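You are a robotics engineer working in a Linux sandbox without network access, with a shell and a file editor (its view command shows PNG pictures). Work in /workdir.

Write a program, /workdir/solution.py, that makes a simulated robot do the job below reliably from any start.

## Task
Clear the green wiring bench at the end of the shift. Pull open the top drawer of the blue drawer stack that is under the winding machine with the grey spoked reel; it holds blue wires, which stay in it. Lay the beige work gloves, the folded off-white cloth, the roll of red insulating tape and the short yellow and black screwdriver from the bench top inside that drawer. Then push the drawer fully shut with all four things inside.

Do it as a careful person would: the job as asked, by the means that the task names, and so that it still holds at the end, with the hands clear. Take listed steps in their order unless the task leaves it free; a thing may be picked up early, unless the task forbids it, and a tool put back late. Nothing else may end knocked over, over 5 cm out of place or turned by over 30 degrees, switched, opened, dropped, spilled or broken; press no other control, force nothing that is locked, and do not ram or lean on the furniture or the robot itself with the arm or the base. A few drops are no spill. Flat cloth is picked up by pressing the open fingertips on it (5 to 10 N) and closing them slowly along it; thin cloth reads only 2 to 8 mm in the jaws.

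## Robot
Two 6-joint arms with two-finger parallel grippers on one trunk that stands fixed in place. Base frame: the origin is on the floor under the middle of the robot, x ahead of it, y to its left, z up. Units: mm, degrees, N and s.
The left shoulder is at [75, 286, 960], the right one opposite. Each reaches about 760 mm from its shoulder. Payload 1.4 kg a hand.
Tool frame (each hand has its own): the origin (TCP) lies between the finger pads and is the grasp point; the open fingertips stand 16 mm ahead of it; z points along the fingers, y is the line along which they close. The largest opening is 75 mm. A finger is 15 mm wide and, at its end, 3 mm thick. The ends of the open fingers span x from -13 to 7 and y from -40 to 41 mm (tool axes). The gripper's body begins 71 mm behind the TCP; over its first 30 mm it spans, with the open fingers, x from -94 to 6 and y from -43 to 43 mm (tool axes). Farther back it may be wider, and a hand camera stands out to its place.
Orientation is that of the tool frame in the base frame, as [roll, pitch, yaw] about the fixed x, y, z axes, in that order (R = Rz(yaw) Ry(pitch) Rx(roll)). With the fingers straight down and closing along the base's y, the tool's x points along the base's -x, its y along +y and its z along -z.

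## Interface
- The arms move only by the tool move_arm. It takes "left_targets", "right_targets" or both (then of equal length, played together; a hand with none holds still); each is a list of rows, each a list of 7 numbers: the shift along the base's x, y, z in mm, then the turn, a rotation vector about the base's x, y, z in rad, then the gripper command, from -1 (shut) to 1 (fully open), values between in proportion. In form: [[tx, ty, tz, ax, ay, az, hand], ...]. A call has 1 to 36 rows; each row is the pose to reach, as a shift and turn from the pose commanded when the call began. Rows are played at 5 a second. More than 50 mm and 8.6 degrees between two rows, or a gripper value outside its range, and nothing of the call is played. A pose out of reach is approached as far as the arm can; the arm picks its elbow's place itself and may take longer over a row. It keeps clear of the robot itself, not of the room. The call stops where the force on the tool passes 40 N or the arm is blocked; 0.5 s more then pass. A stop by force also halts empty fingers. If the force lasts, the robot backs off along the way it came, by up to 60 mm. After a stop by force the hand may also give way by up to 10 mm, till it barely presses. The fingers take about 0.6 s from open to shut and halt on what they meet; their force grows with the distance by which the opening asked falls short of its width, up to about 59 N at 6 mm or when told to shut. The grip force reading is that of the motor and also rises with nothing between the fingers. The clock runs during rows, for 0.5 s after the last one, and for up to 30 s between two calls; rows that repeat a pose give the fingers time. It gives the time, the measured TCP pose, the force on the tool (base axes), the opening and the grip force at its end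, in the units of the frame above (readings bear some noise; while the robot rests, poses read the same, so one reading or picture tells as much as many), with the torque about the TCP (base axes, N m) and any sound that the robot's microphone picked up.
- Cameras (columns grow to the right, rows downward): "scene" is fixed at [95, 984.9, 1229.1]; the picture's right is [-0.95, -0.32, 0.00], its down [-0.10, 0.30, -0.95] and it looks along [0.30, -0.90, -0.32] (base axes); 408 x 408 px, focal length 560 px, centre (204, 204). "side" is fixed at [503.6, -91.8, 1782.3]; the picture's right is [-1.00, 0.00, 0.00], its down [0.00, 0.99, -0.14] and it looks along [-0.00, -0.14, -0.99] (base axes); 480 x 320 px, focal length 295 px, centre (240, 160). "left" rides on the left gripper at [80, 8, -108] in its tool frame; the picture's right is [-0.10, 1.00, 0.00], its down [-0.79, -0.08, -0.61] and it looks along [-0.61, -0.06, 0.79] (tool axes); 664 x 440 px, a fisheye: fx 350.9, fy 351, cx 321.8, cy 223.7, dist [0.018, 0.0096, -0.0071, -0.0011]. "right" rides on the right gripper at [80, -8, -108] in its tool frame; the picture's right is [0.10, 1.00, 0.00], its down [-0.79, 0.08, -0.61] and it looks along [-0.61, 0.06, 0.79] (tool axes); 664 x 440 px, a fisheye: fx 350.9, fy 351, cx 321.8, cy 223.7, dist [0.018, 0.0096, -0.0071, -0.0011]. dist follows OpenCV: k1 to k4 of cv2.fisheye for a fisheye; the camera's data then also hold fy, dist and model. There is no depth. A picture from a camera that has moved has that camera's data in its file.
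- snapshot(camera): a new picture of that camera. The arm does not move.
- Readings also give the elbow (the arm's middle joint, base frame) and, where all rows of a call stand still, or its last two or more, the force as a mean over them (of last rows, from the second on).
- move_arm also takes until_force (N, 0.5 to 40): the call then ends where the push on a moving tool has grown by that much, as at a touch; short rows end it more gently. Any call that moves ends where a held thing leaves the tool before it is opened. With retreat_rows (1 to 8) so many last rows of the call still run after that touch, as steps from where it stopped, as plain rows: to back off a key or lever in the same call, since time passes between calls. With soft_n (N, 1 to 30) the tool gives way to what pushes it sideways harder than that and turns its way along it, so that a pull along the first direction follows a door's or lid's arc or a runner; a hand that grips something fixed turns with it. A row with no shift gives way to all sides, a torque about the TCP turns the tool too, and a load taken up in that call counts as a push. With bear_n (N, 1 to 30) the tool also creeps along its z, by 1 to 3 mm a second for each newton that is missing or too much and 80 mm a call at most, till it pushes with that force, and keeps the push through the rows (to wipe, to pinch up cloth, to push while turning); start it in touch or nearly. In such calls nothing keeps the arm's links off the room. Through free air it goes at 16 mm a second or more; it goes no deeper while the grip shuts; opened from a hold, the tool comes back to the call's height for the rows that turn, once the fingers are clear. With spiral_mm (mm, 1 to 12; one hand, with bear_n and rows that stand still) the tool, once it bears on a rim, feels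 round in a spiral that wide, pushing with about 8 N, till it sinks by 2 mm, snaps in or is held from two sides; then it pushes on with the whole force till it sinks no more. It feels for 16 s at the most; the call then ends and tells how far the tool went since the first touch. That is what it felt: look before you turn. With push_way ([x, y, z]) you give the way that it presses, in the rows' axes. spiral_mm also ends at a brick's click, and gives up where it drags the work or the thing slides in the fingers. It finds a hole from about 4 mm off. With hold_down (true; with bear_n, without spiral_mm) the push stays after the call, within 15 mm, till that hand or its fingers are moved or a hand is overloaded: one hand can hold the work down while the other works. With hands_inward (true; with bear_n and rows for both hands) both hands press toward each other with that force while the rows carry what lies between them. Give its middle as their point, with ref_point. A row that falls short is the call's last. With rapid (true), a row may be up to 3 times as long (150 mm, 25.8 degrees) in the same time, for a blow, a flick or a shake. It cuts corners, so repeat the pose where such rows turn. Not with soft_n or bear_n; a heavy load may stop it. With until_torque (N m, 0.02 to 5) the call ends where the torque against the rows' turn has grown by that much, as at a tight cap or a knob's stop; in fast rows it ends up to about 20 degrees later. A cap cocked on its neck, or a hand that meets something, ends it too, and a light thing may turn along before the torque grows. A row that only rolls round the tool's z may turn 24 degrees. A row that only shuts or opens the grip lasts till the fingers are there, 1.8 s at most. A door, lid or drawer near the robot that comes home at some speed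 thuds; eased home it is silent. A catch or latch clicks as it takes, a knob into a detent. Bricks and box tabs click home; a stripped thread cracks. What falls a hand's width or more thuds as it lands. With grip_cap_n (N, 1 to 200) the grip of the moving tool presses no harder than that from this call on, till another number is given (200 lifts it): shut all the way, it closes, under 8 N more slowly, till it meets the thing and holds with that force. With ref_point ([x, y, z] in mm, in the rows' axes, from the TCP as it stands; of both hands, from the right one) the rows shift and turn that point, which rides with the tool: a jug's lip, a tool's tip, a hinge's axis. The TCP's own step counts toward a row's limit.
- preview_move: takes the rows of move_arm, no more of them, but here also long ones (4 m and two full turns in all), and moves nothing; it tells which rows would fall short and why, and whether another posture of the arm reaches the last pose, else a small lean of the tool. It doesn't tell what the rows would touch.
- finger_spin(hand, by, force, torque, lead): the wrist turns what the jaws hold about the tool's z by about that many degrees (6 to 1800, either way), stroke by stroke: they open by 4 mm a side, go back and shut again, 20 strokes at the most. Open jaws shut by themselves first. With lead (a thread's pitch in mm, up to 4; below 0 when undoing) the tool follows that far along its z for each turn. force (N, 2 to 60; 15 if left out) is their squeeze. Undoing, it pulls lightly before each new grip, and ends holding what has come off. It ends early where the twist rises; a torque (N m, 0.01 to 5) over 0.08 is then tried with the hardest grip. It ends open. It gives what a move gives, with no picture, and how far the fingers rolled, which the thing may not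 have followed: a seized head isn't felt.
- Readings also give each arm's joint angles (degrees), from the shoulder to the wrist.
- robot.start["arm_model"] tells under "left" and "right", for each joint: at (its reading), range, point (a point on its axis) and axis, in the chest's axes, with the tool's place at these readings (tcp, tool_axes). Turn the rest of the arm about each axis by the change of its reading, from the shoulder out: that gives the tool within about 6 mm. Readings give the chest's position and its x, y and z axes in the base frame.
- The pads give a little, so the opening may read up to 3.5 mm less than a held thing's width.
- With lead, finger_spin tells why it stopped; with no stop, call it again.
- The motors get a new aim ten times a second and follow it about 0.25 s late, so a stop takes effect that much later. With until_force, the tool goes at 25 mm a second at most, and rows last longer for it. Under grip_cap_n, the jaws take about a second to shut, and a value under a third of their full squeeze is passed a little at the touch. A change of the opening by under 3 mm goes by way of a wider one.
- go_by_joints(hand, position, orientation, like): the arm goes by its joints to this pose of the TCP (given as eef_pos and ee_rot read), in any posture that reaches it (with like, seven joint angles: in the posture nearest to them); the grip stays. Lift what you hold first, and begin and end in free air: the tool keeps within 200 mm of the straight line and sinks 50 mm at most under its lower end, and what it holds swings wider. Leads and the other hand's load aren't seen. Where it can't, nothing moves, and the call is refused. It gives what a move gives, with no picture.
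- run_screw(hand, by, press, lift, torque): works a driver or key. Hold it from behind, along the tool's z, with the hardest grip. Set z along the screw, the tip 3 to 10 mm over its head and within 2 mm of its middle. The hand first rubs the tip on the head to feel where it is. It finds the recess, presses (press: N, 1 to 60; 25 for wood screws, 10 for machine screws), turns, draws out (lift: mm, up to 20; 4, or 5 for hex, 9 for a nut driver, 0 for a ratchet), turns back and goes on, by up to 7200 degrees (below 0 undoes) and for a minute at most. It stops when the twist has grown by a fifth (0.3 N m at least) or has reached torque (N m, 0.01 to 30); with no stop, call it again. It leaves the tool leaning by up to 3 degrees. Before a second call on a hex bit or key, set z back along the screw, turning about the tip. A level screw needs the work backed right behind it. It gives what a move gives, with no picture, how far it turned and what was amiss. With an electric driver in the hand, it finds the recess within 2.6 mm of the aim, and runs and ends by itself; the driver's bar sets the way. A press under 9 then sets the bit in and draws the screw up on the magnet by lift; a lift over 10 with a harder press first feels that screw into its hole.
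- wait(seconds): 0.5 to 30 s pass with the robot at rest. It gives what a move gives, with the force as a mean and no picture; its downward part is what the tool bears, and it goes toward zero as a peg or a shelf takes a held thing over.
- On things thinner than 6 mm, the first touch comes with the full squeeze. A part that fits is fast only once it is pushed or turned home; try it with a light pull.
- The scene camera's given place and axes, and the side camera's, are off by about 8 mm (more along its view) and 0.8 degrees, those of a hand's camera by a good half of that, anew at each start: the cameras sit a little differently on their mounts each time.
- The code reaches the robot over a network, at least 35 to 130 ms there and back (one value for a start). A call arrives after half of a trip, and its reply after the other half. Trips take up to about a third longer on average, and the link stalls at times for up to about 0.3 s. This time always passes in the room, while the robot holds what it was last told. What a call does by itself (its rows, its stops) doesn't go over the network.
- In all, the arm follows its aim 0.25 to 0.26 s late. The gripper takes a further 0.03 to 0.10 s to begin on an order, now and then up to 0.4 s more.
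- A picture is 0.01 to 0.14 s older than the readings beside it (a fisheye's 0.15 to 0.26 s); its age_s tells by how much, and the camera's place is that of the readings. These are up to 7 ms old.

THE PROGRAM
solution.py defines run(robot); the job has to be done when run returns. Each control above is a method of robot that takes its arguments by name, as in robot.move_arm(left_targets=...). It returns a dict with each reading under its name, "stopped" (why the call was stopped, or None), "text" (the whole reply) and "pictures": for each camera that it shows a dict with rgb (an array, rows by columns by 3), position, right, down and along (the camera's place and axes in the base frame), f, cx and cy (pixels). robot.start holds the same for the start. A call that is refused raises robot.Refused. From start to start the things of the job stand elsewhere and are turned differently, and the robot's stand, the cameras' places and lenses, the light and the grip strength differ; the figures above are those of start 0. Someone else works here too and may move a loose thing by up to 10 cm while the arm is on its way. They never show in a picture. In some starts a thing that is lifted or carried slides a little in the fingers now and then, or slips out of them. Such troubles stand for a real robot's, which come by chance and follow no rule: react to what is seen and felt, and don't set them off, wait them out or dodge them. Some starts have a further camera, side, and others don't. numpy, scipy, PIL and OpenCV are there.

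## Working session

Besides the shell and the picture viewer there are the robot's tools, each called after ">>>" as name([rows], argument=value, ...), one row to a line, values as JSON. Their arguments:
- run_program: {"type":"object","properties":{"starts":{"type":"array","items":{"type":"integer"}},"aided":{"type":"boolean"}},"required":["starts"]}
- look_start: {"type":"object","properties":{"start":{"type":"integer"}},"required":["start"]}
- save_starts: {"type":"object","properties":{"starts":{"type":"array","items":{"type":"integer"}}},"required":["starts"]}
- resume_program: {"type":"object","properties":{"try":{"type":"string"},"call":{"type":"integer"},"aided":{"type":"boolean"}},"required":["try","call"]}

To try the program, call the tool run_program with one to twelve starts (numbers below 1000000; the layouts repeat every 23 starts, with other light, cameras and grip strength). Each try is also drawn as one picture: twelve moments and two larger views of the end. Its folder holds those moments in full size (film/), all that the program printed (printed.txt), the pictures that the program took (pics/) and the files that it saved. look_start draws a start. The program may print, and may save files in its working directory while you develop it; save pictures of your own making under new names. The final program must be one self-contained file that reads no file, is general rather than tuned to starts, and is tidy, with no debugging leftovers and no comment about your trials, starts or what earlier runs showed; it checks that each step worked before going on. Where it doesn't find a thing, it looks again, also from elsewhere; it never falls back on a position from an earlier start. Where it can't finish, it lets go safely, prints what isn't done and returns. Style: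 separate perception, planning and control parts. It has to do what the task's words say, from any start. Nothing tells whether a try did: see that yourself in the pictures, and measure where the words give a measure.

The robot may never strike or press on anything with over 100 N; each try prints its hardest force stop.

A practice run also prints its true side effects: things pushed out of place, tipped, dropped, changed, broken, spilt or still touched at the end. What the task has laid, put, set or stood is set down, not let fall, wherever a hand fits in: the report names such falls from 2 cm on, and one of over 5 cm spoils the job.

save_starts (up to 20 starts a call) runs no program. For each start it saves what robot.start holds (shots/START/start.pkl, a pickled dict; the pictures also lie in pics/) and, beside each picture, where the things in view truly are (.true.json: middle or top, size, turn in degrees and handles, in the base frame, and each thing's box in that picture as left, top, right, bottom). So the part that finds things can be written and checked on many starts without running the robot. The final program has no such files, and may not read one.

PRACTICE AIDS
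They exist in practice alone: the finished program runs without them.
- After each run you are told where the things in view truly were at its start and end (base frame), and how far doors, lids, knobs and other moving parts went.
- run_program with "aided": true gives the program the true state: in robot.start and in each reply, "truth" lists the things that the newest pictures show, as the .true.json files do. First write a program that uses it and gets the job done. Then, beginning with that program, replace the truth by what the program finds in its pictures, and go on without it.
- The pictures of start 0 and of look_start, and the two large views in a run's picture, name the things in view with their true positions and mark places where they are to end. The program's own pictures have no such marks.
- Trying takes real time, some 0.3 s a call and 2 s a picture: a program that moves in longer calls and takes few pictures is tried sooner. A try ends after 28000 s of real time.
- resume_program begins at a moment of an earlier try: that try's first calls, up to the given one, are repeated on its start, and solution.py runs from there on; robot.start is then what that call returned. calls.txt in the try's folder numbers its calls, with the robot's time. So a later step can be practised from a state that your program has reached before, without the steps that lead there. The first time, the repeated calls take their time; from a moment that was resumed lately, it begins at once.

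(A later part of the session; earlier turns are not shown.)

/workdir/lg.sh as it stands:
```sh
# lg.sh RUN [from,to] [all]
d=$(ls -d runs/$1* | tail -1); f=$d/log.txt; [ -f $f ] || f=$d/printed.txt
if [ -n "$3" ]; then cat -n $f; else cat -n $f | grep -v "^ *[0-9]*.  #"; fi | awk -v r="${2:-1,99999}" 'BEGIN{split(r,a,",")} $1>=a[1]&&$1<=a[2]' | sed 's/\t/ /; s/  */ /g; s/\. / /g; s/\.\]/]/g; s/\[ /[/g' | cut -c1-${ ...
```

>>> run_program(starts=[23,6,12,2,15,30], aided=true)

```text
start 23: the program ran to its end; ended at 354 s after 212 calls; force stops 0; side effects: none; picture: runs/013_start23/film.png
truly, at the start (base frame, mm): blue wire drawer middle [768.0, -145.0, 641.0], slid to 0.0 (shut 0.0, open 400.0); work gloves middle [486.0, -228.0, 813.0], turned 45.0 degrees; wiping cloth middle [530.0, -503.0, 803.0], its own corners [[530.0, -595.0, 801.0], [535.0, -592.0, 803.0], [531.0, -589.0, 804.0], [526.0, -590.0, 806.0]], 27% lying open; insulating tape middle [696.0, -55.0, 809.0], turned 153.0 degrees; stubby screwdriver middle [305.0, -414.0, 816.0], turned 176.0 degrees; terminal crimper power switch middle [316.0, -599.0, 1030.0], turned to 0.0 degrees (shut 0.0, open 90.0); terminal crimper crimp button middle [270.0, -652.0, 1035.0], slid to -0.0 (shut 0.0, open 4.0)
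truly, at the end (base frame, mm): blue wire drawer middle [768.0, -145.0, 641.0], slid to 0.0 (shut 0.0, open 400.0); work gloves middle [887.0, -191.0, 632.0], turned 39.0 degrees; wiping cloth middle [828.0, -158.0, 642.0], its own corners [[816.0, -100.0, 606.0], [889.0, -176.0, 653.0], [766.0, -235.0, 623.0], [825.0, -95.0, 610.0]], 22% lying open; insulating tape middle [736.0, -253.0, 629.0], turned 108.0 degrees; stubby screwdriver middle [684.0, -161.0, 623.0], turned -83.0 degrees; terminal crimper crimp button middle [270.0, -652.0, 1035.0], slid to -0.0 (shut 0.0, open 4.0); terminal crimper power switch middle [316.0, -599.0, 1030.0], turned to 0.0 degrees (shut 0.0, open 90.0); terminal crimper ram middle [345.0, -670.0, 925.0], slid to -0.0 (shut 0.0, open 22.0); motor wire middle [-24.0, -752.0, 807.0], turned -135.0 degrees; motor wire middle [-1.0, -773.0, 807.0], turned -132.0 degrees; motor wire middle [19.0, -793.0, 807.0], turned -137.0 degrees; wire tray middle [7.0, -785.0, 807.0], turned -135.0 degrees; motor wire middle [40.0, -817.0, 807.0], turned -138.0 degrees; fume extractor power switch middle [153.0, -946.0, 858.0], turned to 0.0 degrees (shut 0.0, open 90.0)
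truly, parts that move: blue wire drawer slides from 0 (shut) to 400 (open) mm: 0 at the start, 0 to 376.8 on the way, 0 at the end; terminal crimper power switch turns from 0 (shut) to 90 (open) degrees: 0 at the start, 0 to 0 on the way, 0 at the end; terminal crimper crimp button slides from 0 (shut) to 4 (open) mm: -0 at the start, -0 to -0 on the way, -0 at the end; terminal crimper ram slides from 0 (shut) to 22 (open) mm: -0 at the start, -0 to -0 on the way, -0 at the end; fume extractor power switch turns from 0 (shut) to 90 (open) degrees: 0 at the start, 0 to 0 on the way, 0 at the end; lead coiler zero button slides from 0 (shut) to 4 (open) mm: -0 at the start, -0 to -0 on the way, -0 at the end; gland drawer slides from 0 (shut) to 400 (open) mm: 0 at the start, 0 to 0 on the way, 0 at the end; bearing heater power switch turns from 0 (shut) to 90 (open) degrees: 0 at the start, 0 to 0 on the way, 0 at the end
! #204 340s l n2 d=[-0. -4.  0.] p=[  2.9  -0.9 693.6] F=[-1.9 11.6  4.8] o=11.8 g=28  heard:thud
! #209 345s l n3 d=[0. 0. 0.] p=[  4.1  -2.1 693.9] F=[ 1.  -0.8 -0.5] o=56.2 g=0  left hand out of reach, approached as far as the arm can:row 1 (row 1: the arm is stretched; short by 0.0 mm and 3.0 
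The bench is cleared and the drawer is shut.
clock 353.7 calls 212

start 6: the program ran to its end; ended at 422 s after 241 calls; force stops 4, the hardest at 42 N; side effects: none; picture: runs/013_start6/film.png
truly, at the start (base frame, mm): blue wire drawer middle [803.0, -181.0, 641.0], slid to 0.0 (shut 0.0, open 400.0); work gloves middle [521.0, -263.0, 813.0], turned 45.0 degrees; wiping cloth middle [566.0, -538.0, 803.0], its own corners [[565.0, -631.0, 801.0], [570.0, -627.0, 803.0], [567.0, -625.0, 804.0], [562.0, -625.0, 806.0]], 27% lying open; insulating tape middle [790.0, -52.0, 809.0], turned -33.0 degrees; stubby screwdriver middle [343.0, -442.0, 816.0], turned -135.0 degrees; terminal crimper power switch middle [351.0, -634.0, 1030.0], turned to 0.0 degrees (shut 0.0, open 90.0)
truly, at the end (base frame, mm): blue wire drawer middle [803.0, -181.0, 641.0], slid to 0.3 (shut 0.0, open 400.0); work gloves middle [924.0, -233.0, 632.0], turned 40.0 degrees; wiping cloth middle [869.0, -209.0, 640.0], its own corners [[825.0, -172.0, 606.0], [826.0, -181.0, 606.0], [835.0, -183.0, 607.0], [827.0, -188.0, 606.0]], 19% lying open; insulating tape middle [768.0, -291.0, 628.0], turned -72.0 degrees; stubby screwdriver middle [736.0, -165.0, 624.0], turned -90.0 degrees; terminal crimper crimp button middle [305.0, -687.0, 1035.0], slid to -0.0 (shut 0.0, open 4.0); terminal crimper power switch middle [351.0, -634.0, 1030.0], turned to 0.0 degrees (shut 0.0, open 90.0); terminal crimper ram middle [380.0, -706.0, 925.0], slid to -0.0 (shut 0.0, open 22.0); motor wire middle [12.0, -788.0, 807.0], turned -135.0 degrees; motor wire middle [34.0, -808.0, 807.0], turned -132.0 degrees; motor wire middle [54.0, -828.0, 807.0], turned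 -137.0 degrees; wire tray middle [42.0, -820.0, 807.0], turned -135.0 degrees; motor wire middle [75.0, -853.0, 807.0], turned -138.0 degrees
truly, parts that move: blue wire drawer slides from 0 (shut) to 400 (open) mm: 0 at the start, 0 to 377.9 on the way, 0.3 at the end; terminal crimper power switch turns from 0 (shut) to 90 (open) degrees: 0 at the start, 0 to 0 on the way, 0 at the end; terminal crimper crimp button slides from 0 (shut) to 4 (open) mm: -0 at the start, -0 to -0 on the way, -0 at the end; terminal crimper ram slides from 0 (shut) to 22 (open) mm: -0 at the start, -0 to -0 on the way, -0 at the end; lead coiler zero button slides from 0 (shut) to 4 (open) mm: -0 at the start, -0 to -0 on the way, -0 at the end; gland drawer slides from 0 (shut) to 400 (open) mm: 0 at the start, 0 to 0 on the way, 0 at the end; bearing heater power switch turns from 0 (shut) to 90 (open) degrees: 0 at the start, 0 to 0 on the way, 0 at the end; solder drawer slides from 0 (shut) to 400 (open) mm: 0 at the start, 0 to 0 on the way, 0 at the end
! #197 349s l n2 d=[-0. -4.  0.] p=[  2.2 -11.9 691.6] F=[-1.7 12.2  5.7] o=11.4 g=31  heard:thud
! #199 351s l n2 d=[-0. -4.  0.] p=[ -0.7  -7.1 682.4] F=[ 0.4 -0.7  1.1] o=11.3 g=30 stopped in row 2 (left hand): the force on the tool passed its limit at 40 N (the readings
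the left arm was stopped: stopped in row 2 (left hand): the force on the tool passed its limit at 40 N (the readings are from after the stop); the commanded pose is now the measured one
! #212 375s l n3 d=[  0. -16.   0.] p=[  0.3 -13.5 681.5] F=[-0.9 -2.7 -1.7] o=11.1 g=30 stopped in row 3 (left hand): the force on the tool passed its limit at 42 N (the readings
the left arm was stopped: stopped in row 3 (left hand): the force on the tool passed its limit at 42 N (the readings are from after the stop); the commanded pose is now the measured one
! #225 392s l n3 d=[  0. -16.   0.] p=[  3.   -9.3 682.9] F=[-1.5  4.5  2.1] o=11.6 g=31 stopped in row 3 (left hand): the force on the tool passed its limit at 40 N (the readings
the left arm was stopped: stopped in row 3 (left hand): the force on the tool passed its limit at 40 N (the readings are from after the stop); the commanded pose is now the measured one
! #238 411s l n3 d=[  0. -16.   0.] p=[  3.2  -9.  683. ] F=[0.6 2.8 0.8] o=11.6 g=32 stopped in row 3 (left hand): the force on the tool passed its limit at 40 N (the readings
the left arm was stopped: stopped in row 3 (left hand): the force on the tool passed its limit at 40 N (the readings are from after the stop); the commanded pose is now the measured one
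Not done: the drawer is not shut
clock 421.8 calls 241

start 12: the program ran to its end; ended at 475 s after 268 calls; force stops 0; side effects: none; picture: runs/013_start12/film.png
truly, at the start (base frame, mm): blue wire drawer middle [803.0, -110.0, 641.0], slid to 0.0 (shut 0.0, open 400.0); work gloves middle [521.0, -192.0, 813.0], turned 45.0 degrees; wiping cloth middle [566.0, -467.0, 803.0], its own corners [[565.0, -560.0, 801.0], [570.0, -556.0, 803.0], [567.0, -554.0, 804.0], [562.0, -554.0, 806.0]], 27% lying open; insulating tape middle [716.0, -43.0, 809.0], turned -60.0 degrees; stubby screwdriver middle [337.0, -386.0, 816.0], turned 168.0 degrees; terminal crimper power switch middle [351.0, -564.0, 1030.0], turned to 0.0 degrees (shut 0.0, open 90.0); terminal crimper crimp button middle [305.0, -617.0, 1035.0], slid to -0.0 (shut 0.0, open 4.0); terminal crimper ram middle [380.0, -635.0, 925.0], slid to -0.0 (shut 0.0, open 22.0)
truly, at the end (base frame, mm): blue wire drawer middle [803.0, -110.0, 641.0], slid to 0.0 (shut 0.0, open 400.0); work gloves middle [898.0, -124.0, 618.0], turned 34.0 degrees; wiping cloth middle [835.0, -156.0, 647.0], its own corners [[801.0, -100.0, 632.0], [812.0, -124.0, 632.0], [820.0, -131.0, 632.0], [830.0, -153.0, 632.0]], 18% lying open; insulating tape middle [686.0, -70.0, 619.0], turned 9.0 degrees; stubby screwdriver middle [831.0, -223.0, 648.0], turned -177.0 degrees; terminal crimper crimp button middle [305.0, -617.0, 1035.0], slid to -0.0 (shut 0.0, open 4.0); terminal crimper power switch middle [351.0, -564.0, 1030.0], turned to 0.0 degrees (shut 0.0, open 90.0); motor wire middle [12.0, -717.0, 807.0], turned -135.0 degrees; motor wire middle [34.0, -738.0, 807.0], turned -132.0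 degrees; terminal crimper ram middle [380.0, -635.0, 925.0], slid to -0.0 (shut 0.0, open 22.0); motor wire middle [54.0, -758.0, 807.0], turned -137.0 degrees; wire tray middle [42.0, -750.0, 807.0], turned -135.0 degrees; motor wire middle [75.0, -782.0, 807.0], turned -138.0 degrees; fume extractor power switch middle [189.0, -910.0, 858.0], turned to 0.0 degrees (shut 0.0, open 90.0)
truly, parts that move: blue wire drawer slides from 0 (shut) to 400 (open) mm: 0 at the start, 0 to 378.6 on the way, 0 at the end; terminal crimper power switch turns from 0 (shut) to 90 (open) degrees: 0 at the start, 0 to 0 on the way, 0 at the end; terminal crimper crimp button slides from 0 (shut) to 4 (open) mm: -0 at the start, -0 to -0 on the way, -0 at the end; terminal crimper ram slides from 0 (shut) to 22 (open) mm: -0 at the start, -0 to -0 on the way, -0 at the end; fume extractor power switch turns from 0 (shut) to 90 (open) degrees: 0 at the start, 0 to 0 on the way, 0 at the end; gland drawer slides from 0 (shut) to 400 (open) mm: 0 at the start, 0 to 0 on the way, 0 at the end; lead coiler zero button slides from 0 (shut) to 4 (open) mm: -0 at the start, -0 to -0 on the way, -0 at the end; solder drawer slides from 0 (shut) to 400 (open) mm: 0 at the start, 0 to 0 on the way, 0 at the end
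the gloves had to be drawn to the edge
there is no place for the screwdriver
The bench is cleared and the drawer is shut.
clock 475.3 calls 268

start 2: the program ran to its end; ended at 541 s after 281 calls; force stops 0; side effects: wiper on the floor; picture: runs/013_start2/film.png
truly, at the start (base frame, mm): blue wire drawer middle [746.0, 190.0, 641.0], slid to 0.0 (shut 0.0, open 400.0); work gloves middle [604.0, -67.0, 813.0], turned 90.0 degrees; wiping cloth middle [830.0, -230.0, 803.0], its own corners [[896.0, -296.0, 801.0], [897.0, -290.0, 803.0], [893.0, -291.0, 804.0], [889.0, -295.0, 806.0]], 27% lying open; insulating tape middle [610.0, 212.0, 809.0], turned -60.0 degrees; stubby screwdriver middle [628.0, -319.0, 816.0], turned 124.0 degrees
truly, at the end (base frame, mm): blue wire drawer middle [468.0, 190.0, 641.0], slid to 277.7 (shut 0.0, open 400.0); work gloves middle [511.0, 238.0, 632.0], turned 88.0 degrees; blue wire drawer top [512.0, 190.0, 605.0], turned -90.0 degrees; wiping cloth middle [466.0, -54.0, 12.0], its own corners [[499.0, -131.0, 1.0], [465.0, -102.0, 1.0], [413.0, -85.0, 1.0], [465.0, -45.0, 1.0]], 25% lying open; insulating tape middle [524.0, 69.0, 614.0], turned -33.0 degrees; stubby screwdriver middle [387.0, 175.0, 622.0], turned -104.0 degrees
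truly, parts that move: blue wire drawer slides from 0 (shut) to 400 (open) mm: 0 at the start, 0 to 277.8 on the way, 277.7 at the end; lead coiler zero button slides from 0 (shut) to 4 (open) mm: -0 at the start, -0 to -0 on the way, -0 at the end; gland drawer slides from 0 (shut) to 400 (open) mm: 0 at the start, 0 to 0 on the way, 0 at the end; bearing heater power switch turns from 0 (shut) to 90 (open) degrees: 0 at the start, 0 to 0 on the way, 0 at the end; solder drawer slides from 0 (shut) to 400 (open) mm: 0 at the start, 0 to 0 on the way, 0 at the end; lead coiler crank turns from 0 (shut) to 360 (open) degrees: 0 at the start, 0 to 0 on the way, 0 at the end; terminal crimper power switch turns from 0 (shut) to 90 (open) degrees: 0 at the start, 0 to 0 on the way, 0 at the end; terminal crimper crimp button slides from 0 (shut) to 4 (open) mm: -0 at the start, -0 to -0 on the way, -0 at the end
! #185 325s r n1 d=[-1.6 -8.1 -3.6] p=[-411.1 -250.9  851.1] F=[0.5 2.2 3. ] o=0.0 g=10  right hand out of reach, approached as far as the arm can:row 1 (row 1: the arm is stretched; short by 8.0 mm and 1.0 
! #186 325s r n1 d=[ -0.3  -2.2 -13.5] p=[-410.3 -248.9  837.4] F=[-0.8 -0.8 -0.6] o=0.0 g=9  right hand out of reach, approached as far as the arm can:row 1 (row 1: the arm is stretched; short by 8.0 mm and 1.0 
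! #203 352s r n8 d=[  19.3  -67.7 -123.1] p=[-474.9 -106.   866. ] F=[-1.3  1.8  0.5] o=74.9 g=0  right hand out of reach, approached as far as the arm can:row 7 (row 7: the arm can't take that pose from this posture
! #204 353s r n2 d=[  6.1 -21.6 -17.5] p=[-473.9 -110.9  852.7] F=[-1.9 -5.8 -3.1] o=74.9 g=0  right hand out of reach, approached as far as the arm can:row 1 (row 1: the arm can't take that pose from this posture
! #205 354s r n1 d=[  5.2 -16.7  -4.2] p=[-473.4 -128.1  884.7] F=[-0.1  0.8  0.1] o=74.9 g=0  right hand out of reach, approached as far as the arm can:row 1 (row 1: the arm can't take that pose from this posture
! #207 355s r n2 d=[  4.   -3.2 -39.7] p=[-472.7 -112.2  850.9] F=[ 0.3 -4.  -1.5] o=74.9 g=0  right hand out of reach, approached as far as the arm can:row 1 (row 1: the arm can't take that pose from this posture
! #208 356s r n2 d=[  3.4 -19.1  -5.9] p=[-472.7 -114.   851.3] F=[-0.6 -4.5 -1.7] o=74.9 g=0  right hand out of reach, approached as far as the arm can:row 1 (row 1: the arm can't take that pose from this posture
! #209 357s r n1 d=[  3.4 -17.3  -6.3] p=[-472.7 -116.2  851.7] F=[-1.1 -3.7 -1.4] o=74.9 g=0  right hand out of reach, approached as far as the arm can:row 1 (row 1: the arm can't take that pose from this posture
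! #212 360s r n2 d=[ 1.2 -6.7 -7. ] p=[-470.2 -122.9  823.5] F=[-1.  -4.3 -0.8] o=74.9 g=0  right hand out of reach, approached as far as the arm can:row 2 (row 2: the arm is stretched; short by 4.0 mm and 0.0 
the fingers did not get down at the cloth
the cloth is not where it was
the cloth was not found
Not done: not in the drawer: the cloth; the drawer is not shut
clock 541.4 calls 281

start 15: the program ran to its end; ended at 407 s after 223 calls; force stops 0; side effects: none; picture: runs/013_start15/film.png
truly, at the start (base frame, mm): blue wire drawer middle [745.0, 190.0, 641.0], slid to 0.0 (shut 0.0, open 400.0); work gloves middle [604.0, -67.0, 813.0], turned 90.0 degrees; wiping cloth middle [830.0, -230.0, 803.0], its own corners [[896.0, -296.0, 801.0], [897.0, -290.0, 803.0], [893.0, -290.0, 804.0], [889.0, -294.0, 806.0]], 27% lying open; insulating tape middle [642.0, 267.0, 809.0], turned -34.0 degrees; stubby screwdriver middle [655.0, -292.0, 816.0], turned -128.0 degrees
truly, at the end (base frame, mm): blue wire drawer middle [745.0, 190.0, 641.0], slid to 0.0 (shut 0.0, open 400.0); work gloves middle [765.0, 250.0, 624.0], turned 84.0 degrees; wiping cloth middle [769.0, 196.0, 645.0], its own corners [[834.0, 172.0, 632.0], [847.0, 178.0, 628.0], [846.0, 172.0, 630.0], [843.0, 164.0, 629.0]], 22% lying open; insulating tape middle [803.0, 54.0, 614.0], turned -46.0 degrees; stubby screwdriver middle [686.0, 166.0, 648.0], turned -98.0 degrees
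truly, parts that move: blue wire drawer slides from 0 (shut) to 400 (open) mm: 0 at the start, 0 to 276.9 on the way, 0 at the end; lead coiler zero button slides from 0 (shut) to 4 (open) mm: -0 at the start, -0 to -0 on the way, -0 at the end; gland drawer slides from 0 (shut) to 400 (open) mm: 0 at the start, 0 to 0 on the way, 0 at the end; bearing heater power switch turns from 0 (shut) to 90 (open) degrees: 0 at the start, 0 to 0 on the way, 0 at the end; solder drawer slides from 0 (shut) to 400 (open) mm: 0 at the start, 0 to 0 on the way, 0 at the end; terminal crimper power switch turns from 0 (shut) to 90 (open) degrees: 0 at the start, 0 to 0 on the way, 0 at the end; terminal crimper crimp button slides from 0 (shut) to 4 (open) mm: -0 at the start, -0 to -0 on the way, -0 at the end; terminal crimper ram slides from 0 (shut) to 22 (open) mm: -0 at the start, -0 to -0 on the way, -0 at the end
the cloth has moved
the cloth is out of reach
! #197 362s r n9 d=[  2.1  17.8 -69. ] p=[-46.7 228.9 764.2] F=[-1.1 -0.6  5.4] o=35.8 g=1 stopped in row 5 (right hand): the arm was blocked (hand on something outside); the comman
the right arm was stopped: stopped in row 5 (right hand): the arm was blocked (hand on something outside); the commanded pose is now the measured one
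! #216 388s r n2 d=[ 0. -4.  0.] p=[ 10.8  -5.1 701.4] F=[-6.3  8.6  6.2] o=11.5 g=31  heard:thud
The bench is cleared and the drawer is shut.
clock 406.8 calls 223

start 30: the program ran to its end; ended at 413 s after 260 calls; force stops 3, the hardest at 40 N; side effects: stubby screwdriver was dropped, not set down; stubby screwdriver was let fall 9 cm into its place; picture: runs/013_start30/film.png
truly, at the start (base frame, mm): blue wire drawer middle [732.0, -181.0, 641.0], slid to 0.0 (shut 0.0, open 400.0); work gloves middle [450.0, -263.0, 813.0], turned 45.0 degrees; wiping cloth middle [495.0, -538.0, 803.0], its own corners [[494.0, -631.0, 801.0], [499.0, -627.0, 803.0], [496.0, -625.0, 804.0], [491.0, -625.0, 806.0]], 27% lying open; insulating tape middle [655.0, -76.0, 809.0], turned -163.0 degrees; stubby screwdriver middle [224.0, -477.0, 816.0], turned 138.0 degrees; terminal crimper power switch middle [281.0, -634.0, 1030.0], turned to 0.0 degrees (shut 0.0, open 90.0); terminal crimper ram middle [310.0, -706.0, 925.0], slid to -0.0 (shut 0.0, open 22.0); lead coiler zero button middle [723.0, -242.0, 870.0], slid to -0.0 (shut 0.0, open 4.0)
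truly, at the end (base frame, mm): blue wire drawer middle [731.0, -180.0, 641.0], slid to 1.6 (shut 0.0, open 400.0); work gloves middle [857.0, -240.0, 632.0], turned 39.0 degrees; wiping cloth middle [811.0, -191.0, 630.0], its own corners [[814.0, -102.0, 606.0], [809.0, -108.0, 608.0], [804.0, -112.0, 606.0], [790.0, -120.0, 606.0]], 23% lying open; insulating tape middle [709.0, -283.0, 629.0], turned 128.0 degrees; stubby screwdriver middle [691.0, -382.0, 619.0], turned 126.0 degrees; terminal crimper power switch middle [281.0, -634.0, 1030.0], turned to 0.0 degrees (shut 0.0, open 90.0); terminal crimper crimp button middle [235.0, -687.0, 1035.0], slid to -0.0 (shut 0.0, open 4.0); terminal crimper ram middle [310.0, -706.0, 925.0], slid to -0.0 (shut 0.0, open 22.0); motor wire middle [-59.0, -788.0, 807.0], turned -135.0 degrees; motor wire middle [-37.0, -808.0, 807.0], turned -132.0 degrees; motor wire middle [-16.0, -828.0, 807.0], turned -137.0 degrees; wire tray middle [-28.0, -820.0, 807.0], turned -135.0 degrees; motor wire middle [5.0, -853.0, 807.0], turned -138.0 degrees
truly, parts that move: blue wire drawer slides from 0 (shut) to 400 (open) mm: 0 at the start, 0 to 374.4 on the way, 1.6 at the end; terminal crimper power switch turns from 0 (shut) to 90 (open) degrees: 0 at the start, 0 to 0 on the way, 0 at the end; terminal crimper ram slides from 0 (shut) to 22 (open) mm: -0 at the start, -0 to -0 on the way, -0 at the end; lead coiler zero button slides from 0 (shut) to 4 (open) mm: -0 at the start, -0 to -0 on the way, -0 at the end; gland drawer slides from 0 (shut) to 400 (open) mm: 0 at the start, 0 to 0 on the way, 0 at the end; bearing heater power switch turns from 0 (shut) to 90 (open) degrees: 0 at the start, 0 to 0 on the way, 0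 at the end; bearing heater start button slides from 0 (shut) to 4 (open) mm: -0 at the start, -0 to -0 on the way, -0 at the end; solder drawer slides from 0 (shut) to 400 (open) mm: 0 at the start, 0 to 0 on the way, 0 at the end
! #194 326s l n2 d=[-0. -4.  0.] p=[ -2.9 -11.2 695. ] F=[-3.2 15.1  8.8] o=11.2 g=32  heard:thud
the drawer is not fully shut
! #216 353s l n2 d=[-0. -4.  0.] p=[ -1.5 -23.8 696.1] F=[ 0.7 -3.3 -0.2] o=9.5 g=29 stopped in row 2 (left hand): the force on the tool passed its limit at 40 N (the readings
the left arm was stopped: stopped in row 2 (left hand): the force on the tool passed its limit at 40 N (the readings are from after the stop); the commanded pose is now the measured one
! #237 378s l n2 d=[-0. -4.  0.] p=[ -2.3 -23.7 695.9] F=[ 1.6 -1.3  0.3] o=9.6 g=28 stopped in row 2 (left hand): the force on the tool passed its limit at 40 N (the readings
the left arm was stopped: stopped in row 2 (left hand): the force on the tool passed its limit at 40 N (the readings are from after the stop); the commanded pose is now the measured one
! #257 403s l n2 d=[-0. -4.  0.] p=[ -1.9 -23.8 695.9] F=[ 2.1 -3.  -0.6] o=9.5 g=28 stopped in row 2 (left hand): the force on the tool passed its limit at 40 N (the readings
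the left arm was stopped: stopped in row 2 (left hand): the force on the tool passed its limit at 40 N (the readings are from after the stop); the commanded pose is now the measured one
Not done: the drawer is not shut
clock 413.1 calls 260
```

```bash
cd /workdir && sh lg.sh 013_start6 1,900 "" 150 | grep -v "plan_\|look" | head -70; n=$(grep -n "shut_drawer" runs/013_start6/log.txt | head -1 | cut -d: -f1); sh lg.sh 013_start6 $n,$((n+48)) all 150
```

```text
 1 base [-445.8 476.9 0 ] -45.1 [-439.8 480.8 0 ]
 2 -- open_drawer #0
 14 grip handle 11.7
 20 -- search_drawer wires #14
 24 in drawer [('wires', np.float64(8432.0))] [-132 148 164 276]
 25 -- search_bench gloves #17
 28 sight tape (83 -114 0) e(1 0 0) 
 32 sight gloves (-253 -76 -1) e(4 -2 -1) cloth (-420 -299 -2) e(0 1 -2) screwdriver (-487 -73 177) e(1 1 -3) 
 33 == gloves #22 53.1
 38 sight gloves (-264 -71 2) e(-6 2 2) 
 43 still True [20 23 25 26 27 21 29 35 35 36 41 42 46 42 43 32 27 19 16 20 22 8 -7]
 54 press [-1 -0.7 -0.1 -0.1 -0.4 1.1 4.2] 4.7 [-246.5 -7 812.8]
 60 grip gloves 26.5
 68 -- search_drawer gloves #50
 72 in drawer [('gloves', np.float64(19376.0))] [-12 168 -40 84]
 73 laid gloves [-92 173 -30 120] true [50.9 42.4 635 ] tilt 22 [598.0, 671.0]
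 74 == cloth #53 115.8
 79 sight cloth (-416 -299 89) e(4 0 -0) 
 84 sight cloth (-421 -299 1) e(-1 1 2) 
 94 press [6.3 8.9 11.9 14 15.4 21.7] 9.8 [-441.4 -245.5 820.9]
 97 grip cloth 2.6
 107 -- search_drawer cloth #79
 111 in drawer [('cloth', np.float64(15024.0))] [-36 152 28 164]
 112 laid cloth [-59 81 30 170] true [26.9 97.6 640 ] top 687.0 open 0.19
 113 == tape #82 174.6
 114 -- drag tape #82
 119 sight tape (82 -115 0) e(0 -1 0) 
 124 sight tape (84 -117 0) e(2 -2 0) 
 134 press [22.8 19.8 21.3 19.6 22.3 28.7] 9.1 [50.5 -106.3 827.7]
 137 -- search_bench tape #100
 141 sight tape (-105 -76 0) e(-1 -2 0) 
 145 sight tape (-105 -75 0) e(-1 -1 0) 
 148 sight tape (-107 -76 0) e(-3 -1 0) 
 158 press [8.5 9 12.1 11.9 12.2 19 ] 7.1 [-113.7 -73.7 815.2]
 161 grip tape 60.7
 175 press [0.7 0.6 0.9 -0.2 0.2 5.8 11.5] 11.7 [-99.9 117.4 648.3]
 180 -- search_drawer tape #134
 183 in drawer [('tape', np.float64(2736.0))] [-140 -56 60 148]
 184 laid tape [-136 -74 89 151] true [-103.2 108.9 628 ] tilt 29 [601.0, 654.0]
 185 == screwdriver #136 253.8
 190 sight screwdriver (-488 -75 179) e(-0 -1 -1) 
 194 sight screwdriver (-488 -76 179) e(-0 -1 -1) 
 203 press [2.5 3.4 2.7 6.1 12.7] 10.0 [-494.4 -75.9 816.1]
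 206 grip screwdriver 35.1
 224 press [-1.3 -1.9 -1.3 1.6 5.7 8.2 15 ] 13.4 [-33 226.2 630.2]
 229 -- search_drawer screwdriver #172
 233 in drawer [('screwdriver', np.float64(624.0))] [-52 15 205 272]
 234 laid screwdriver [-96 -16 176 254] true [-36.1 221.3 624 ] tilt 10 [600.0, 649.0]
 235 -- shut_drawer #175
 249 grip handle 11.6
 260 ! #197 349s l n2 d=[-0 -4 0] p=[2.2 -11.9 691.6] F=[-1.7 12.2 5.7] o=11.4 g=31 heard:thud
 262 ! #199 351s l n2 d=[-0 -4 0] p=[-0.7 -7.1 682.4] F=[0.4 -0.7 1.1] o=11.3 g=30 stopped in row 2 (left hand): the force on the tool passed its limi
 263 the left arm was stopped: stopped in row 2 (left hand): the force on the tool passed its limit at 40 N (the readings are from after the stop); th
 266 -- shut_drawer #201
 278 grip handle 11.4
 280 ! #212 375s l n3 d=[0 -16 0] p=[0.3 -13.5 681.5] F=[-0.9 -2.7 -1.7] o=11.1 g=30 stopped in row 3 (left hand): the force on the tool passed its li
 281 the left arm was stopped: stopped in row 3 (left hand): the force on the tool passed its limit at 42 N (the readings are from after the stop); th
 284 -- shut_drawer #214
 296 grip handle 11.7
 298 ! #225 392s l n3 d=[0 -16 0] p=[3 -9.3 682.9] F=[-1.5 4.5 2.1] o=11.6 g=31 stopped in row 3 (left hand): the force on the tool passed its limit a
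 299 the left arm was stopped: stopped in row 3 (left hand): the force on the tool passed its limit at 40 N (the readings are from after the stop); th
 302 -- shut_drawer #227
 314 grip handle 11.7
 316 ! #238 411s l n3 d=[0 -16 0] p=[3.2 -9 683 ] F=[0.6 2.8 0.8] o=11.6 g=32 stopped in row 3 (left hand): the force on the tool passed its limit at 
 317 the left arm was stopped: stopped in row 3 (left hand): the force on the tool passed its limit at 40 N (the readings are from after the stop); th
 321 Not done: the drawer is not shut
 322 clock 421.8 calls 241
 235 -- shut_drawer #175
 236 plan_drawer 0.3 [0 50 721] [-17 13 64 -24 -25 -78]
 237 plan_drawer 3.2 [-74 28 726] [34 26 81 -23 -21 -42]
 238 #176 316s r n27 d=[-577.2 -34.6 70.6] p=[-726.9 26 999.8] F=[-1.2 -3.3 2 ] o=74.5 g=0 
 239 #177 320s l n18 d=[-7.1 -352 -279.4] p=[-1.5 407.1 724.4] F=[-1.3 -1.2 0.3] o=75.0 g=0 
 240 #178 322s l n2 d=[0 0 0] p=[-2 407 724.1] F=[-0.9 0.3 1.9] o=56.0 g=0 
 241 look 24 #179 l at [0 415 727] fits [139 254] d [-0.3 -6.2 -1.4] [2.1 7.9 3 ] sum [-0.3 -6.2 -1.4] [2.1 7.9 3 ] drawn 376.7 377.8
 242 #180 323s l n2 d=[-0.1 -5 -5.7] p=[-1.1 400.9 716.7] F=[-1.3 0.9 -0.9] o=56.0 g=0 
 243 #181 324s l n1 d=[-1 1.2 1.7] p=[-1.8 402.2 716.7] F=[0.6 -1.4 -1.8] o=56.0 g=0 
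 244 look 25 #182 l at [-0 410 719] fits [151 229] d [-0.2 0 -0.1] [-0.6 0.5 -1.1] sum [-0.5 -6.1 -1.4] [1.5 8.3 1.9] drawn 377.7 377.8
 245 #183 326s l n5 d=[0.3 -32.7 -19.6] p=[-5.1 370.8 701.2] F=[0.1 0.5 3 ] o=56.0 g=0 
 246 #184 327s l n1 d=[3.6 -1.3 -4.1] p=[0.1 368.7 696.6] F=[1.5 1.6 0.6] o=56.0 g=0 
 247 #185 328s l n1 d=[-1.6 0.7 0.5] p=[-1.1 368.6 696.3] F=[-0.9 0.4 -1 ] o=56.0 g=0 
 248 #186 332s l n5 d=[0 0 0] p=[-1.4 369.3 695.2] F=[-0 0.5 -0.2] o=11.6 g=32 
 249 grip handle 11.6
 250 #187 338s l n26 d=[0 -337.7 0 ] p=[1.2 38.8 691.3] F=[-4.6 12.6 7.4] o=11.4 g=31 
 251 #188 339s l n3 d=[0 -16 0] p=[1.4 22.8 691.6] F=[-1.9 9.8 4.5] o=11.4 g=32 
 252 #189 340s l n2 d=[-0 -4 0] p=[1.4 19 692 ] F=[-1 7.9 3.8] o=11.4 g=31 
 253 #190 341s l n2 d=[-0 -4 0] p=[1.4 15.4 691.7] F=[-2.7 11.6 4.3] o=11.4 g=32 
 254 #191 342s l n2 d=[-0 -4 0] p=[1.6 10.9 691.4] F=[-5.3 17.5 8.1] o=11.4 g=32 
 255 #192 343s l n2 d=[-0 -4 0] p=[1.6 7.2 691.8] F=[-3.3 11 4.4] o=11.4 g=31 
 256 #193 344s l n2 d=[-0 -4 0] p=[1.4 3.1 691.9] F=[-2.4 11.6 5.9] o=11.4 g=32 
 257 #194 345s l n2 d=[-0 -4 0] p=[1.7 -1.5 691.7] F=[-4.6 14.9 7 ] o=11.4 g=32 
 258 #195 346s l n2 d=[-0 -4 0] p=[1.8 -6.2 691.8] F=[-2 12 5.4] o=11.4 g=31 
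 259 #196 348s l n2 d=[-0 -4 0] p=[1.9 -9.5 691.8] F=[-2.2 10.3 5.6] o=11.4 g=31 
 260 ! #197 349s l n2 d=[-0 -4 0] p=[2.2 -11.9 691.6] F=[-1.7 12.2 5.7] o=11.4 g=31 heard:thud
 261 #198 350s l n2 d=[-0 -4 0] p=[1.6 -11.4 687.7] F=[1.1 9.4 4.4] o=11.3 g=30 
 262 ! #199 351s l n2 d=[-0 -4 0] p=[-0.7 -7.1 682.4] F=[0.4 -0.7 1.1] o=11.3 g=30 stopped in row 2 (left hand): the force on the tool passed its limi
 263 the left arm was stopped: stopped in row 2 (left hand): the force on the tool passed its limit at 40 N (the readings are from after the stop); th
 264 #200 352s l n3 d=[0 0 0] p=[0.1 -7.6 680.7] F=[0.3 0.7 -0.3] o=36.3 g=0 
 265 #201 354s l n5 d=[4.9 39.6 18.4] p=[2.8 31.3 699.5] F=[0.3 -1.3 -2.4] o=36.3 g=0 
 266 -- shut_drawer #201
 267 plan_drawer 0.1 [0 53 715] [-26 12 76 -46 -18 96]
 268 plan_drawer 0.7 [-62 44 718] [42 12 60 -15 -50 -51]
 269 #202 361s l n31 d=[-2.8 22.4 15.6] p=[2.6 56.7 705.4] F=[0.7 -3.1 -3.3] o=36.3 g=0 
 270 #203 362s l n2 d=[0 0 0] p=[2.4 57.2 706.5] F=[1.6 -2.9 -4.7] o=56.3 g=0 
 271 look 26 #204 l at [2 65 723] fits [537 239] d [-2.5 -4.6 -0.2] [-0.9 7.4 16.3] sum [-2.5 -4.6 -0.2] [-0.9 7.4 16.3] drawn 1.6 2.5
 272 #205 364s l n1 d=[-1.5 -10.5 -7.8] p=[4.1 42.9 709.3] F=[-0.6 1.8 1.1] o=56.3 g=0 
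 273 #206 365s l n1 d=[-3.2 3.7 -10.6] p=[2.2 43.6 706.2] F=[-0.4 2.6 3.9] o=56.3 g=0 
 274 look 27 #207 l at [2 51 723] fits [448 206] d [-0.1 0 0.1] [0.8 -0.2 0.8] sum [-2.5 -4.6 -0.1] [-0.1 7.2 17.1] drawn 1.7 2.5
 275 #208 368s l n7 d=[-2.1 -49.2 -24.3] p=[-2.8 -3.9 679.7] F=[-2.1 6.6 4.9] o=56.3 g=0 
 276 #209 369s l n1 d=[2.9 -1.7 2.2] p=[-0.8 -5.6 681.1] F=[-1.3 5.2 3.6] o=56.3 g=0 
 277 #210 373s l n5 d=[0 0 0] p=[-0.4 -7 682.1] F=[-0.9 3.5 3.2] o=11.4 g=25 
 278 grip handle 11.4
 279 #211 374s l n1 d=[0 0 0] p=[-0.2 -7.1 682.4] F=[-0.6 3 4 ] o=11.4 g=32 
 280 ! #212 375s l n3 d=[0 -16 0] p=[0.3 -13.5 681.5] F=[-0.9 -2.7 -1.7] o=11.1 g=30 stopped in row 3 (left hand): the force on the tool passed its li
 281 the left arm was stopped: stopped in row 3 (left hand): the force on the tool passed its limit at 42 N (the readings are from after the stop); th
 282 #213 376s l n3 d=[0 0 0] p=[0.5 -11.2 679 ] F=[1.1 -3.8 -3.6] o=36.1 g=0 
 283 #214 378s l n5 d=[0.2 45.6 9.9] p=[-3.5 38.5 679 ] F=[1.3 -6.7 -7.2] o=36.1 g=0 
```

```bash
cd /workdir && n=$(grep -n "== screwdriver" runs/013_start30/log.txt | head -1 | cut -d: -f1); sh lg.sh 013_start30 $n,$((n+112)) all 150
```

```text
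 186 == screwdriver #138 239.6
 187 plan_grasp 0.7 [-557 -82 820] [-41 84 123 37 -7 9]
 188 #139 242s r n2 d=[0 0 0] p=[-158.8 225.2 922.5] F=[1.2 -0.1 -0.7] o=58.2 g=0 
 189 #140 246s r n17 d=[-384.3 -277.4 47.7] p=[-542.4 -53.4 974.3] F=[1.9 -3.3 1.2] o=58.2 g=0 
 190 look 19 #141 r at [-540 -55 974] fits [399 0] d [0.3 -1.5 1.7] [2 -1.7 -0.3] sum [0.3 -1.5 1.7] [2 -1.7 -0.3] drawn 368.7 374.4
 191 sight screwdriver (-567 -89 91) e(2 -3 -0) 
 192 #142 249s r n7 d=[-26.1 -28.6 -119.2] p=[-568.6 -80.5 856 ] F=[0.1 -0.4 2 ] o=58.2 g=0 
 193 #143 250s r n1 d=[0.1 -1.5 -0.9] p=[-568.6 -80.2 854 ] F=[0.4 0.3 1.8] o=58.2 g=0 
 194 #144 251s r n1 d=[0.1 -1.7 1.1] p=[-568.6 -79.9 852.6] F=[0.2 5.9 -0.6] o=58.2 g=0 
 195 look 20 #145 r at [-568 -81 851] fits [461 0] d [-0.1 -0.4 0.1] [-1.1 1 -1.4] sum [0.2 -1.8 1.8] [1 -0.7 -1.7] drawn 368.7 374.4
 196 sight screwdriver (-569 -88 90) e(-0 -2 -1) 
 197 #146 252s r n1 d=[-0.7 -2.1 3.8] p=[-569.8 -83.7 855.7] F=[0.8 2.3 -1.3] o=58.2 g=0 
 198 #147 253s r n1 d=[0.6 1.7 0.7] p=[-569.2 -82 856.9] F=[-0.7 1.7 -0.1] o=58.2 g=0 
 199 #148 254s r n3 d=[0 0 -21] p=[-568.6 -85 840.7] F=[-0.1 0.6 2.2] o=58.2 g=0 
 200 #149 255s r n1 d=[-0.3 1.5 -7 ] p=[-568.5 -82.8 832.9] F=[-0.8 0.5 2.3] o=58.2 g=0 
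 201 #150 256s r n1 d=[-0.4 0.4 -7 ] p=[-568.3 -82.4 825 ] F=[0.2 -1.6 1.5] o=58.2 g=0 
 202 #151 257s r n1 d=[-0.5 0.2 -7 ] p=[-569.3 -82.3 820.3] F=[-0.4 -0 3.9] o=58.2 g=0 
 203 #152 257s r n1 d=[0 0.2 -7 ] p=[-569.3 -82.3 819.8] F=[-0.4 2 11.4] o=58.1 g=0 
 204 press [5.3 4.5 3.6 5.9 12.4] 8.8 [-568.4 -83 818.1]
 205 #153 258s r n1 d=[0 0 10.8] p=[-569.4 -82.1 820.5] F=[0.1 0.1 -0.1] o=58.2 g=0 
 206 #154 261s r n5 d=[0 0 0] p=[-569.4 -80.8 820.4] F=[0.3 -0.6 -0.1] o=35.5 g=21 
 207 grip screwdriver 35.5
 208 #155 263s r n6 d=[0 0 60] p=[-569.6 -76.5 874.9] F=[0.2 -0.5 -2.6] o=35.5 g=21 
 209 plan_set_down 4.4 [-105 60 624] [32 15 54 44 -14 45]
 210 #156 267s r n18 d=[464.6 136.5 -1.2] p=[-106.2 57.8 879.8] F=[-1.8 -0.1 -0.7] o=35.5 g=22 
 211 look 21 #157 r at [-106 56 880] fits [383 0] d [1.1 0.1 1.5] [-0.1 -2.2 -0.1] sum [1.1 0.1 1.5] [-0.1 -2.2 -0.1] drawn 368.7 374.4
 212 #158 268s r n1 d=[1.3 4.4 -6 ] p=[-105.4 60 875.2] F=[-6.6 1.8 -1.9] o=35.5 g=21 
 213 #159 272s r n14 d=[0 0 -185] p=[-102.8 54.3 720.1] F=[-9.3 5.4 14 ] o=35.6 g=21 
 214 #160 272s r n1 d=[0 0 -7] p=[-103.2 52.7 718.5] F=[-11.7 5.4 13.6] o=35.6 g=21 
 215 #161 273s r n1 d=[0 0 -7] p=[-102.9 51.8 717.3] F=[-14.1 7.3 16.8] o=35.6 g=21 
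 216 press [31.3 36.7 42.5] 11.2 [-102.9 49.6 717.2]
 217 #162 274s r n1 d=[0 0 7.8] p=[-102.8 51.9 717.8] F=[-7.4 4.9 13.4] o=35.6 g=21 
 218 #163 276s r n3 d=[0 0 0] p=[-95.1 56.6 717.4] F=[-6.1 6.1 12.6] o=51.7 g=1 
 219 #164 277s r n6 d=[0 0 40] p=[-96.8 61 722.9] F=[3.8 1.4 0.1] o=51.5 g=0 
 220 #165 280s r n8 d=[0 0 151.2] p=[-108.4 59.6 863.2] F=[-6.4 1.1 -3.3] o=51.6 g=0 
 221 -- search_drawer screwdriver #165
 222 #166 284s r n16 d=[16.9 -50.4 61.2] p=[-86.6 9.4 926.5] F=[-0.1 -0.1 -0.9] o=51.6 g=0 
 223 #167 285s r n2 d=[0 0 0] p=[-86.1 9.7 926.4] F=[4.6 -3.7 0 ] o=74.6 g=0 
 224 look 22 #168 r at [-83 7 927] fits [277 26] d [-0.3 -1.6 1.2] [2.7 -2.6 0.9] sum [-0.3 -1.6 1.2] [2.7 -2.6 0.9] drawn 363.9 374.4
 225 in drawer [('screwdriver', np.float64(544.0))] [-196 -152 -8 56]
 226 laid screwdriver [-143 -78 30 122] true [-171.1 45.3 619 ] tilt 100 [592.0, 646.0]
 227 -- shut_drawer #168
 228 plan_drawer 0.6 [14 46 726] [-16 19 69 -11 -39 -71]
 229 plan_drawer 4.7 [-4 33 719] [43 18 77 -32 -36 -51]
 230 #169 292s r n20 d=[-584.7 -25.8 67 ] p=[-672.9 -16.6 1002.9] F=[1.4 -1.3 0.8] o=74.6 g=0 
 231 #170 296s l n16 d=[-53.1 -324.6 -270.5] p=[9.4 389.8 729.8] F=[1.7 1.7 3.4] o=74.6 g=0 
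 232 #171 297s l n2 d=[0 0 0] p=[8.2 390.3 729.3] F=[0.9 0.3 1.3] o=51.6 g=0 
 233 look 23 #172 l at [9 380 736] fits [266 230] d [-2.7 -0.6 -1.6] [1.2 -10.2 7.1] sum [-2.7 -0.6 -1.6] [1.2 -10.2 7.1] drawn 364.1 374.4
 234 #173 298s l n1 d=[0.9 8.3 -7.3] p=[5.8 395.8 723 ] F=[0.3 -0.3 1.1] o=51.6 g=0 
 235 #174 299s l n1 d=[3.4 2.7 -1 ] p=[8.8 397.9 721.2] F=[-1.6 -1.6 0.8] o=51.6 g=0 
 236 look 24 #175 l at [9 387 729] fits [261 221] d [-0.1 -0.1 -0.2] [-1 -1.1 0.6] sum [-2.7 -0.6 -1.8] [0.2 -11.3 7.6] drawn 363.8 374.4
 237 #176 301s l n5 d=[-9 -22.8 -29.8] p=[0.7 375.8 694.7] F=[-1.6 1.4 1.2] o=51.6 g=0 
 238 #177 302s l n1 d=[-0.9 -0.7 -3.3] p=[0.5 375 691.8] F=[-0.6 1.5 3.6] o=51.6 g=0 
 239 #178 305s l n5 d=[0 0 0] p=[2 373.5 690.9] F=[0.1 0.5 1.5] o=11.3 g=33 
 240 grip handle 11.3
 241 #179 311s l n25 d=[0 -323.8 0 ] p=[-1.5 58.8 693.6] F=[-0.5 9.4 5.5] o=11.2 g=32 
 242 #180 312s l n3 d=[-0 -16 0] p=[-1.5 41.7 693.9] F=[-1.3 9.3 6.2] o=11.2 g=32 
 243 #181 313s l n2 d=[-0 -4 0] p=[-1.5 38.5 694.3] F=[-1.8 9 5.9] o=11.2 g=32 
 244 #182 314s l n2 d=[-0 -4 0] p=[-1.9 34.1 694.2] F=[-3.4 11.5 7.3] o=11.2 g=32 
 245 #183 315s l n2 d=[-0 -4 0] p=[-1.8 30.6 694.1] F=[-2.4 11.6 8.1] o=11.2 g=32 
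 246 #184 316s l n2 d=[-0 -4 0] p=[-1.7 26.4 694.5] F=[-1.4 10.3 5.9] o=11.2 g=32 
 247 #185 317s l n2 d=[-0 -4 0] p=[-1.8 22.6 694.6] F=[-2.2 8.6 6.9] o=11.2 g=32 
 248 #186 318s l n2 d=[-0 -4 0] p=[-1.9 18.2 694.4] F=[-4.3 14.1 7.9] o=11.2 g=32 
 249 #187 319s l n2 d=[-0 -4 0] p=[-2.1 14.1 694.4] F=[-2.1 10.6 5.8] o=11.2 g=32 
 250 #188 320s l n2 d=[-0 -4 0] p=[-2.1 10 694.7] F=[-2.1 10.6 6.6] o=11.2 g=31 
 251 #189 321s l n2 d=[-0 -4 0] p=[-2.3 6.2 694.7] F=[-2 9.6 6.1] o=11.2 g=32 
 252 #190 322s l n2 d=[-0 -4 0] p=[-2.2 1.8 694.8] F=[-2.1 10.5 5.8] o=11.2 g=31 
 253 #191 323s l n2 d=[-0 -4 0] p=[-2.3 -1.4 694.8] F=[-1.5 11.4 6.1] o=11.2 g=32 
 254 #192 324s l n2 d=[-0 -4 0] p=[-2.5 -5.6 694.9] F=[-1.6 9.9 5.4] o=11.2 g=31 
 255 #193 325s l n2 d=[-0 -4 0] p=[-2.3 -9.5 695.1] F=[-2.5 10.7 5.9] o=11.2 g=32 
 256 ! #194 326s l n2 d=[-0 -4 0] p=[-2.9 -11.2 695 ] F=[-3.2 15.1 8.8] o=11.2 g=32 heard:thud
 257 press [6.8 7 6.5 7.3 7.1 7.2 9.5] 0.0 [-2.7 -22.5 702.6]
 258 #195 326s l n1 d=[0 0 0] p=[-2.9 -11.2 695 ] F=[-3.1 14.5 7.8] o=11.2 g=32 
 259 #196 328s l n3 d=[0 0 0] p=[0.4 -10.2 687.4] F=[-3.3 13.4 6.8] o=55.6 g=0 
 260 #197 329s l n4 d=[15 48 28.9] p=[13.3 29.5 710.5] F=[2.9 -7.3 -6.1] o=55.9 g=0 
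 261 look 25 #198 l at [15 36 712] fits [547 200] d [1.6 -0.2 -0.7] [1.1 17.4 -6.4] sum [-1.1 -0.8 -2.5] [1.3 6.1 1.2] drawn -0.2 -0.0
 262 the drawer is not fully shut
 263 #199 332s l n3 d=[0 0 0] p=[12.1 29.9 709.2] F=[-0.2 -0.1 -0.1] o=69.9 g=0 
 264 -- shut_drawer #199
 265 plan_drawer 0.1 [0 53 715] [-20 14 85 -52 -24 -82]
 266 plan_drawer 0.4 [-28 44 718] [47 15 68 -16 -54 -46]
 267 #200 334s l n6 d=[-12.1 22.5 5.9] p=[4.7 51.6 719.1] F=[3.2 -4 -2.6] o=69.9 g=0 
 268 #201 336s l n2 d=[0 0 0] p=[4.7 51.4 720.4] F=[1 -1.4 -1.6] o=56.2 g=0 
 269 look 26 #202 l at [6 58 720] fits [386 214] d [-0 -2.2 -2.1] [1.3 6.6 -0.8] sum [-0 -2.2 -2.1] [1.3 6.6 -0.8] drawn -0.2 -0.0
 270 #203 337s l n1 d=[-6 -5.7 -4.5] p=[-1.4 45.2 720.1] F=[-0.6 0.8 -0.8] o=56.2 g=0 
 271 #204 338s l n1 d=[0.1 0.5 -4.2] p=[-1 44.6 719.4] F=[-1.6 5 6.7] o=56.2 g=0 
 272 look 27 #205 l at [0 51 719] fits [405 205] d [0.1 -0.1 -0.1] [-0.2 -0.4 0.2] sum [0.1 -2.2 -2.2] [1.1 6.3 -0.5] drawn -0.2 -0.0
 273 #206 340s l n7 d=[-0.1 -51.1 -19.9] p=[-0.6 -7.2 702.1] F=[-2 4.1 4.1] o=56.2 g=0 
 274 #207 341s l n1 d=[-0.5 0.7 -2.6] p=[-0.6 -7.6 699.2] F=[-0.8 4.5 3.7] o=56.2 g=0 
 275 #208 345s l n5 d=[0 0 0] p=[-0.4 -8.1 699.7] F=[-0.4 2.6 2.6] o=11.4 g=32 
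 276 grip handle 11.4
 277 #209 346s l n1 d=[0 0 0] p=[-0.3 -8 699.5] F=[-0.4 2.8 3.2] o=11.4 g=32 
 278 #210 347s l n3 d=[-0 -16 0] p=[-1.2 -10 699.1] F=[-2.2 24.3 12.5] o=11.4 g=33 
 279 #211 348s l n2 d=[-0 -4 0] p=[-1.3 -11.1 698.5] F=[-3.1 29.4 15.5] o=11.4 g=32 
 280 #212 349s l n2 d=[-0 -4 0] p=[-1.8 -13.1 698.1] F=[-1.7 27.7 13.5] o=11.1 g=30 
 281 #213 350s l n2 d=[-0 -4 0] p=[-1.6 -17.2 697.4] F=[-0.2 25.2 10.8] o=10.7 g=27 
 282 #214 351s l n2 d=[-0 -4 0] p=[-1.8 -19.8 696.3] F=[-0.1 27.5 13.7] o=10.3 g=33 
 283 #215 352s l n2 d=[-0 -4 0] p=[-1.9 -23.3 695.4] F=[0.8 22.1 9.4] o=9.8 g=30 
 284 ! #216 353s l n2 d=[-0 -4 0] p=[-1.5 -23.8 696.1] F=[0.7 -3.3 -0.2] o=9.5 g=29 stopped in row 2 (left hand): the force on the tool passed its lim
 285 the left arm was stopped: stopped in row 2 (left hand): the force on the tool passed its limit at 40 N (the readings are from after the stop); th
 286 #217 355s l n3 d=[0 0 0] p=[-1.5 -19.4 685.8] F=[0.6 1.8 0.8] o=35.4 g=0 
 287 #218 356s l n5 d=[5.4 46.4 4.8] p=[0 21.9 693.5] F=[1.3 -4 -3.6] o=35.5 g=0 
 288 -- shut_drawer #218
 289 plan_drawer 0.1 [0 53 715] [-20 14 85 -52 -24 -82]
 290 plan_drawer 0.4 [-28 44 718] [47 15 68 -16 -54 -46]
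 291 #219 358s l n3 d=[-0 30.8 21.6] p=[-1.7 55.1 712.3] F=[1.3 -3.7 -5.8] o=35.5 g=0 
 292 #220 359s l n2 d=[0 0 0] p=[-1 54.8 712.7] F=[0.7 -2.7 -3.5] o=55.5 g=0 
 293 look 28 #221 l at [-2 61 712] fits [453 216] d [0 -1.9 -2.4] [-1.1 6 -1 ] sum [0 -1.9 -2.4] [-1.1 6 -1 ] drawn 2.2 1.7
 294 #222 360s l n1 d=[2.1 -6 3.3] p=[3.3 51.9 713.8] F=[-0.3 1.3 -1.5] o=55.5 g=0 
 295 #223 361s l n1 d=[-2.2 -3.1 2.2] p=[1.9 48.7 716 ] F=[-0.8 0.9 0 ] o=55.5 g=0 
 296 look 29 #224 l at [3 56 715] fits [431 200] d [0.1 -0.1 0.4] [2.1 0.9 -0.2] sum [0.1 -2.1 -2 ] [0.9 6.9 -1.2] drawn 2.1 1.7
 297 #225 363s l n7 d=[-2.8 -53.5 -15.8] p=[1.9 -11 718 ] F=[-1.1 5.4 4.7] o=55.5 g=0 
 298 #226 364s l n1 d=[-2.8 6.2 -17.8] p=[-0.8 -5 698.6] F=[-0.4 0.3 -0.8] o=55.5 g=0 
```

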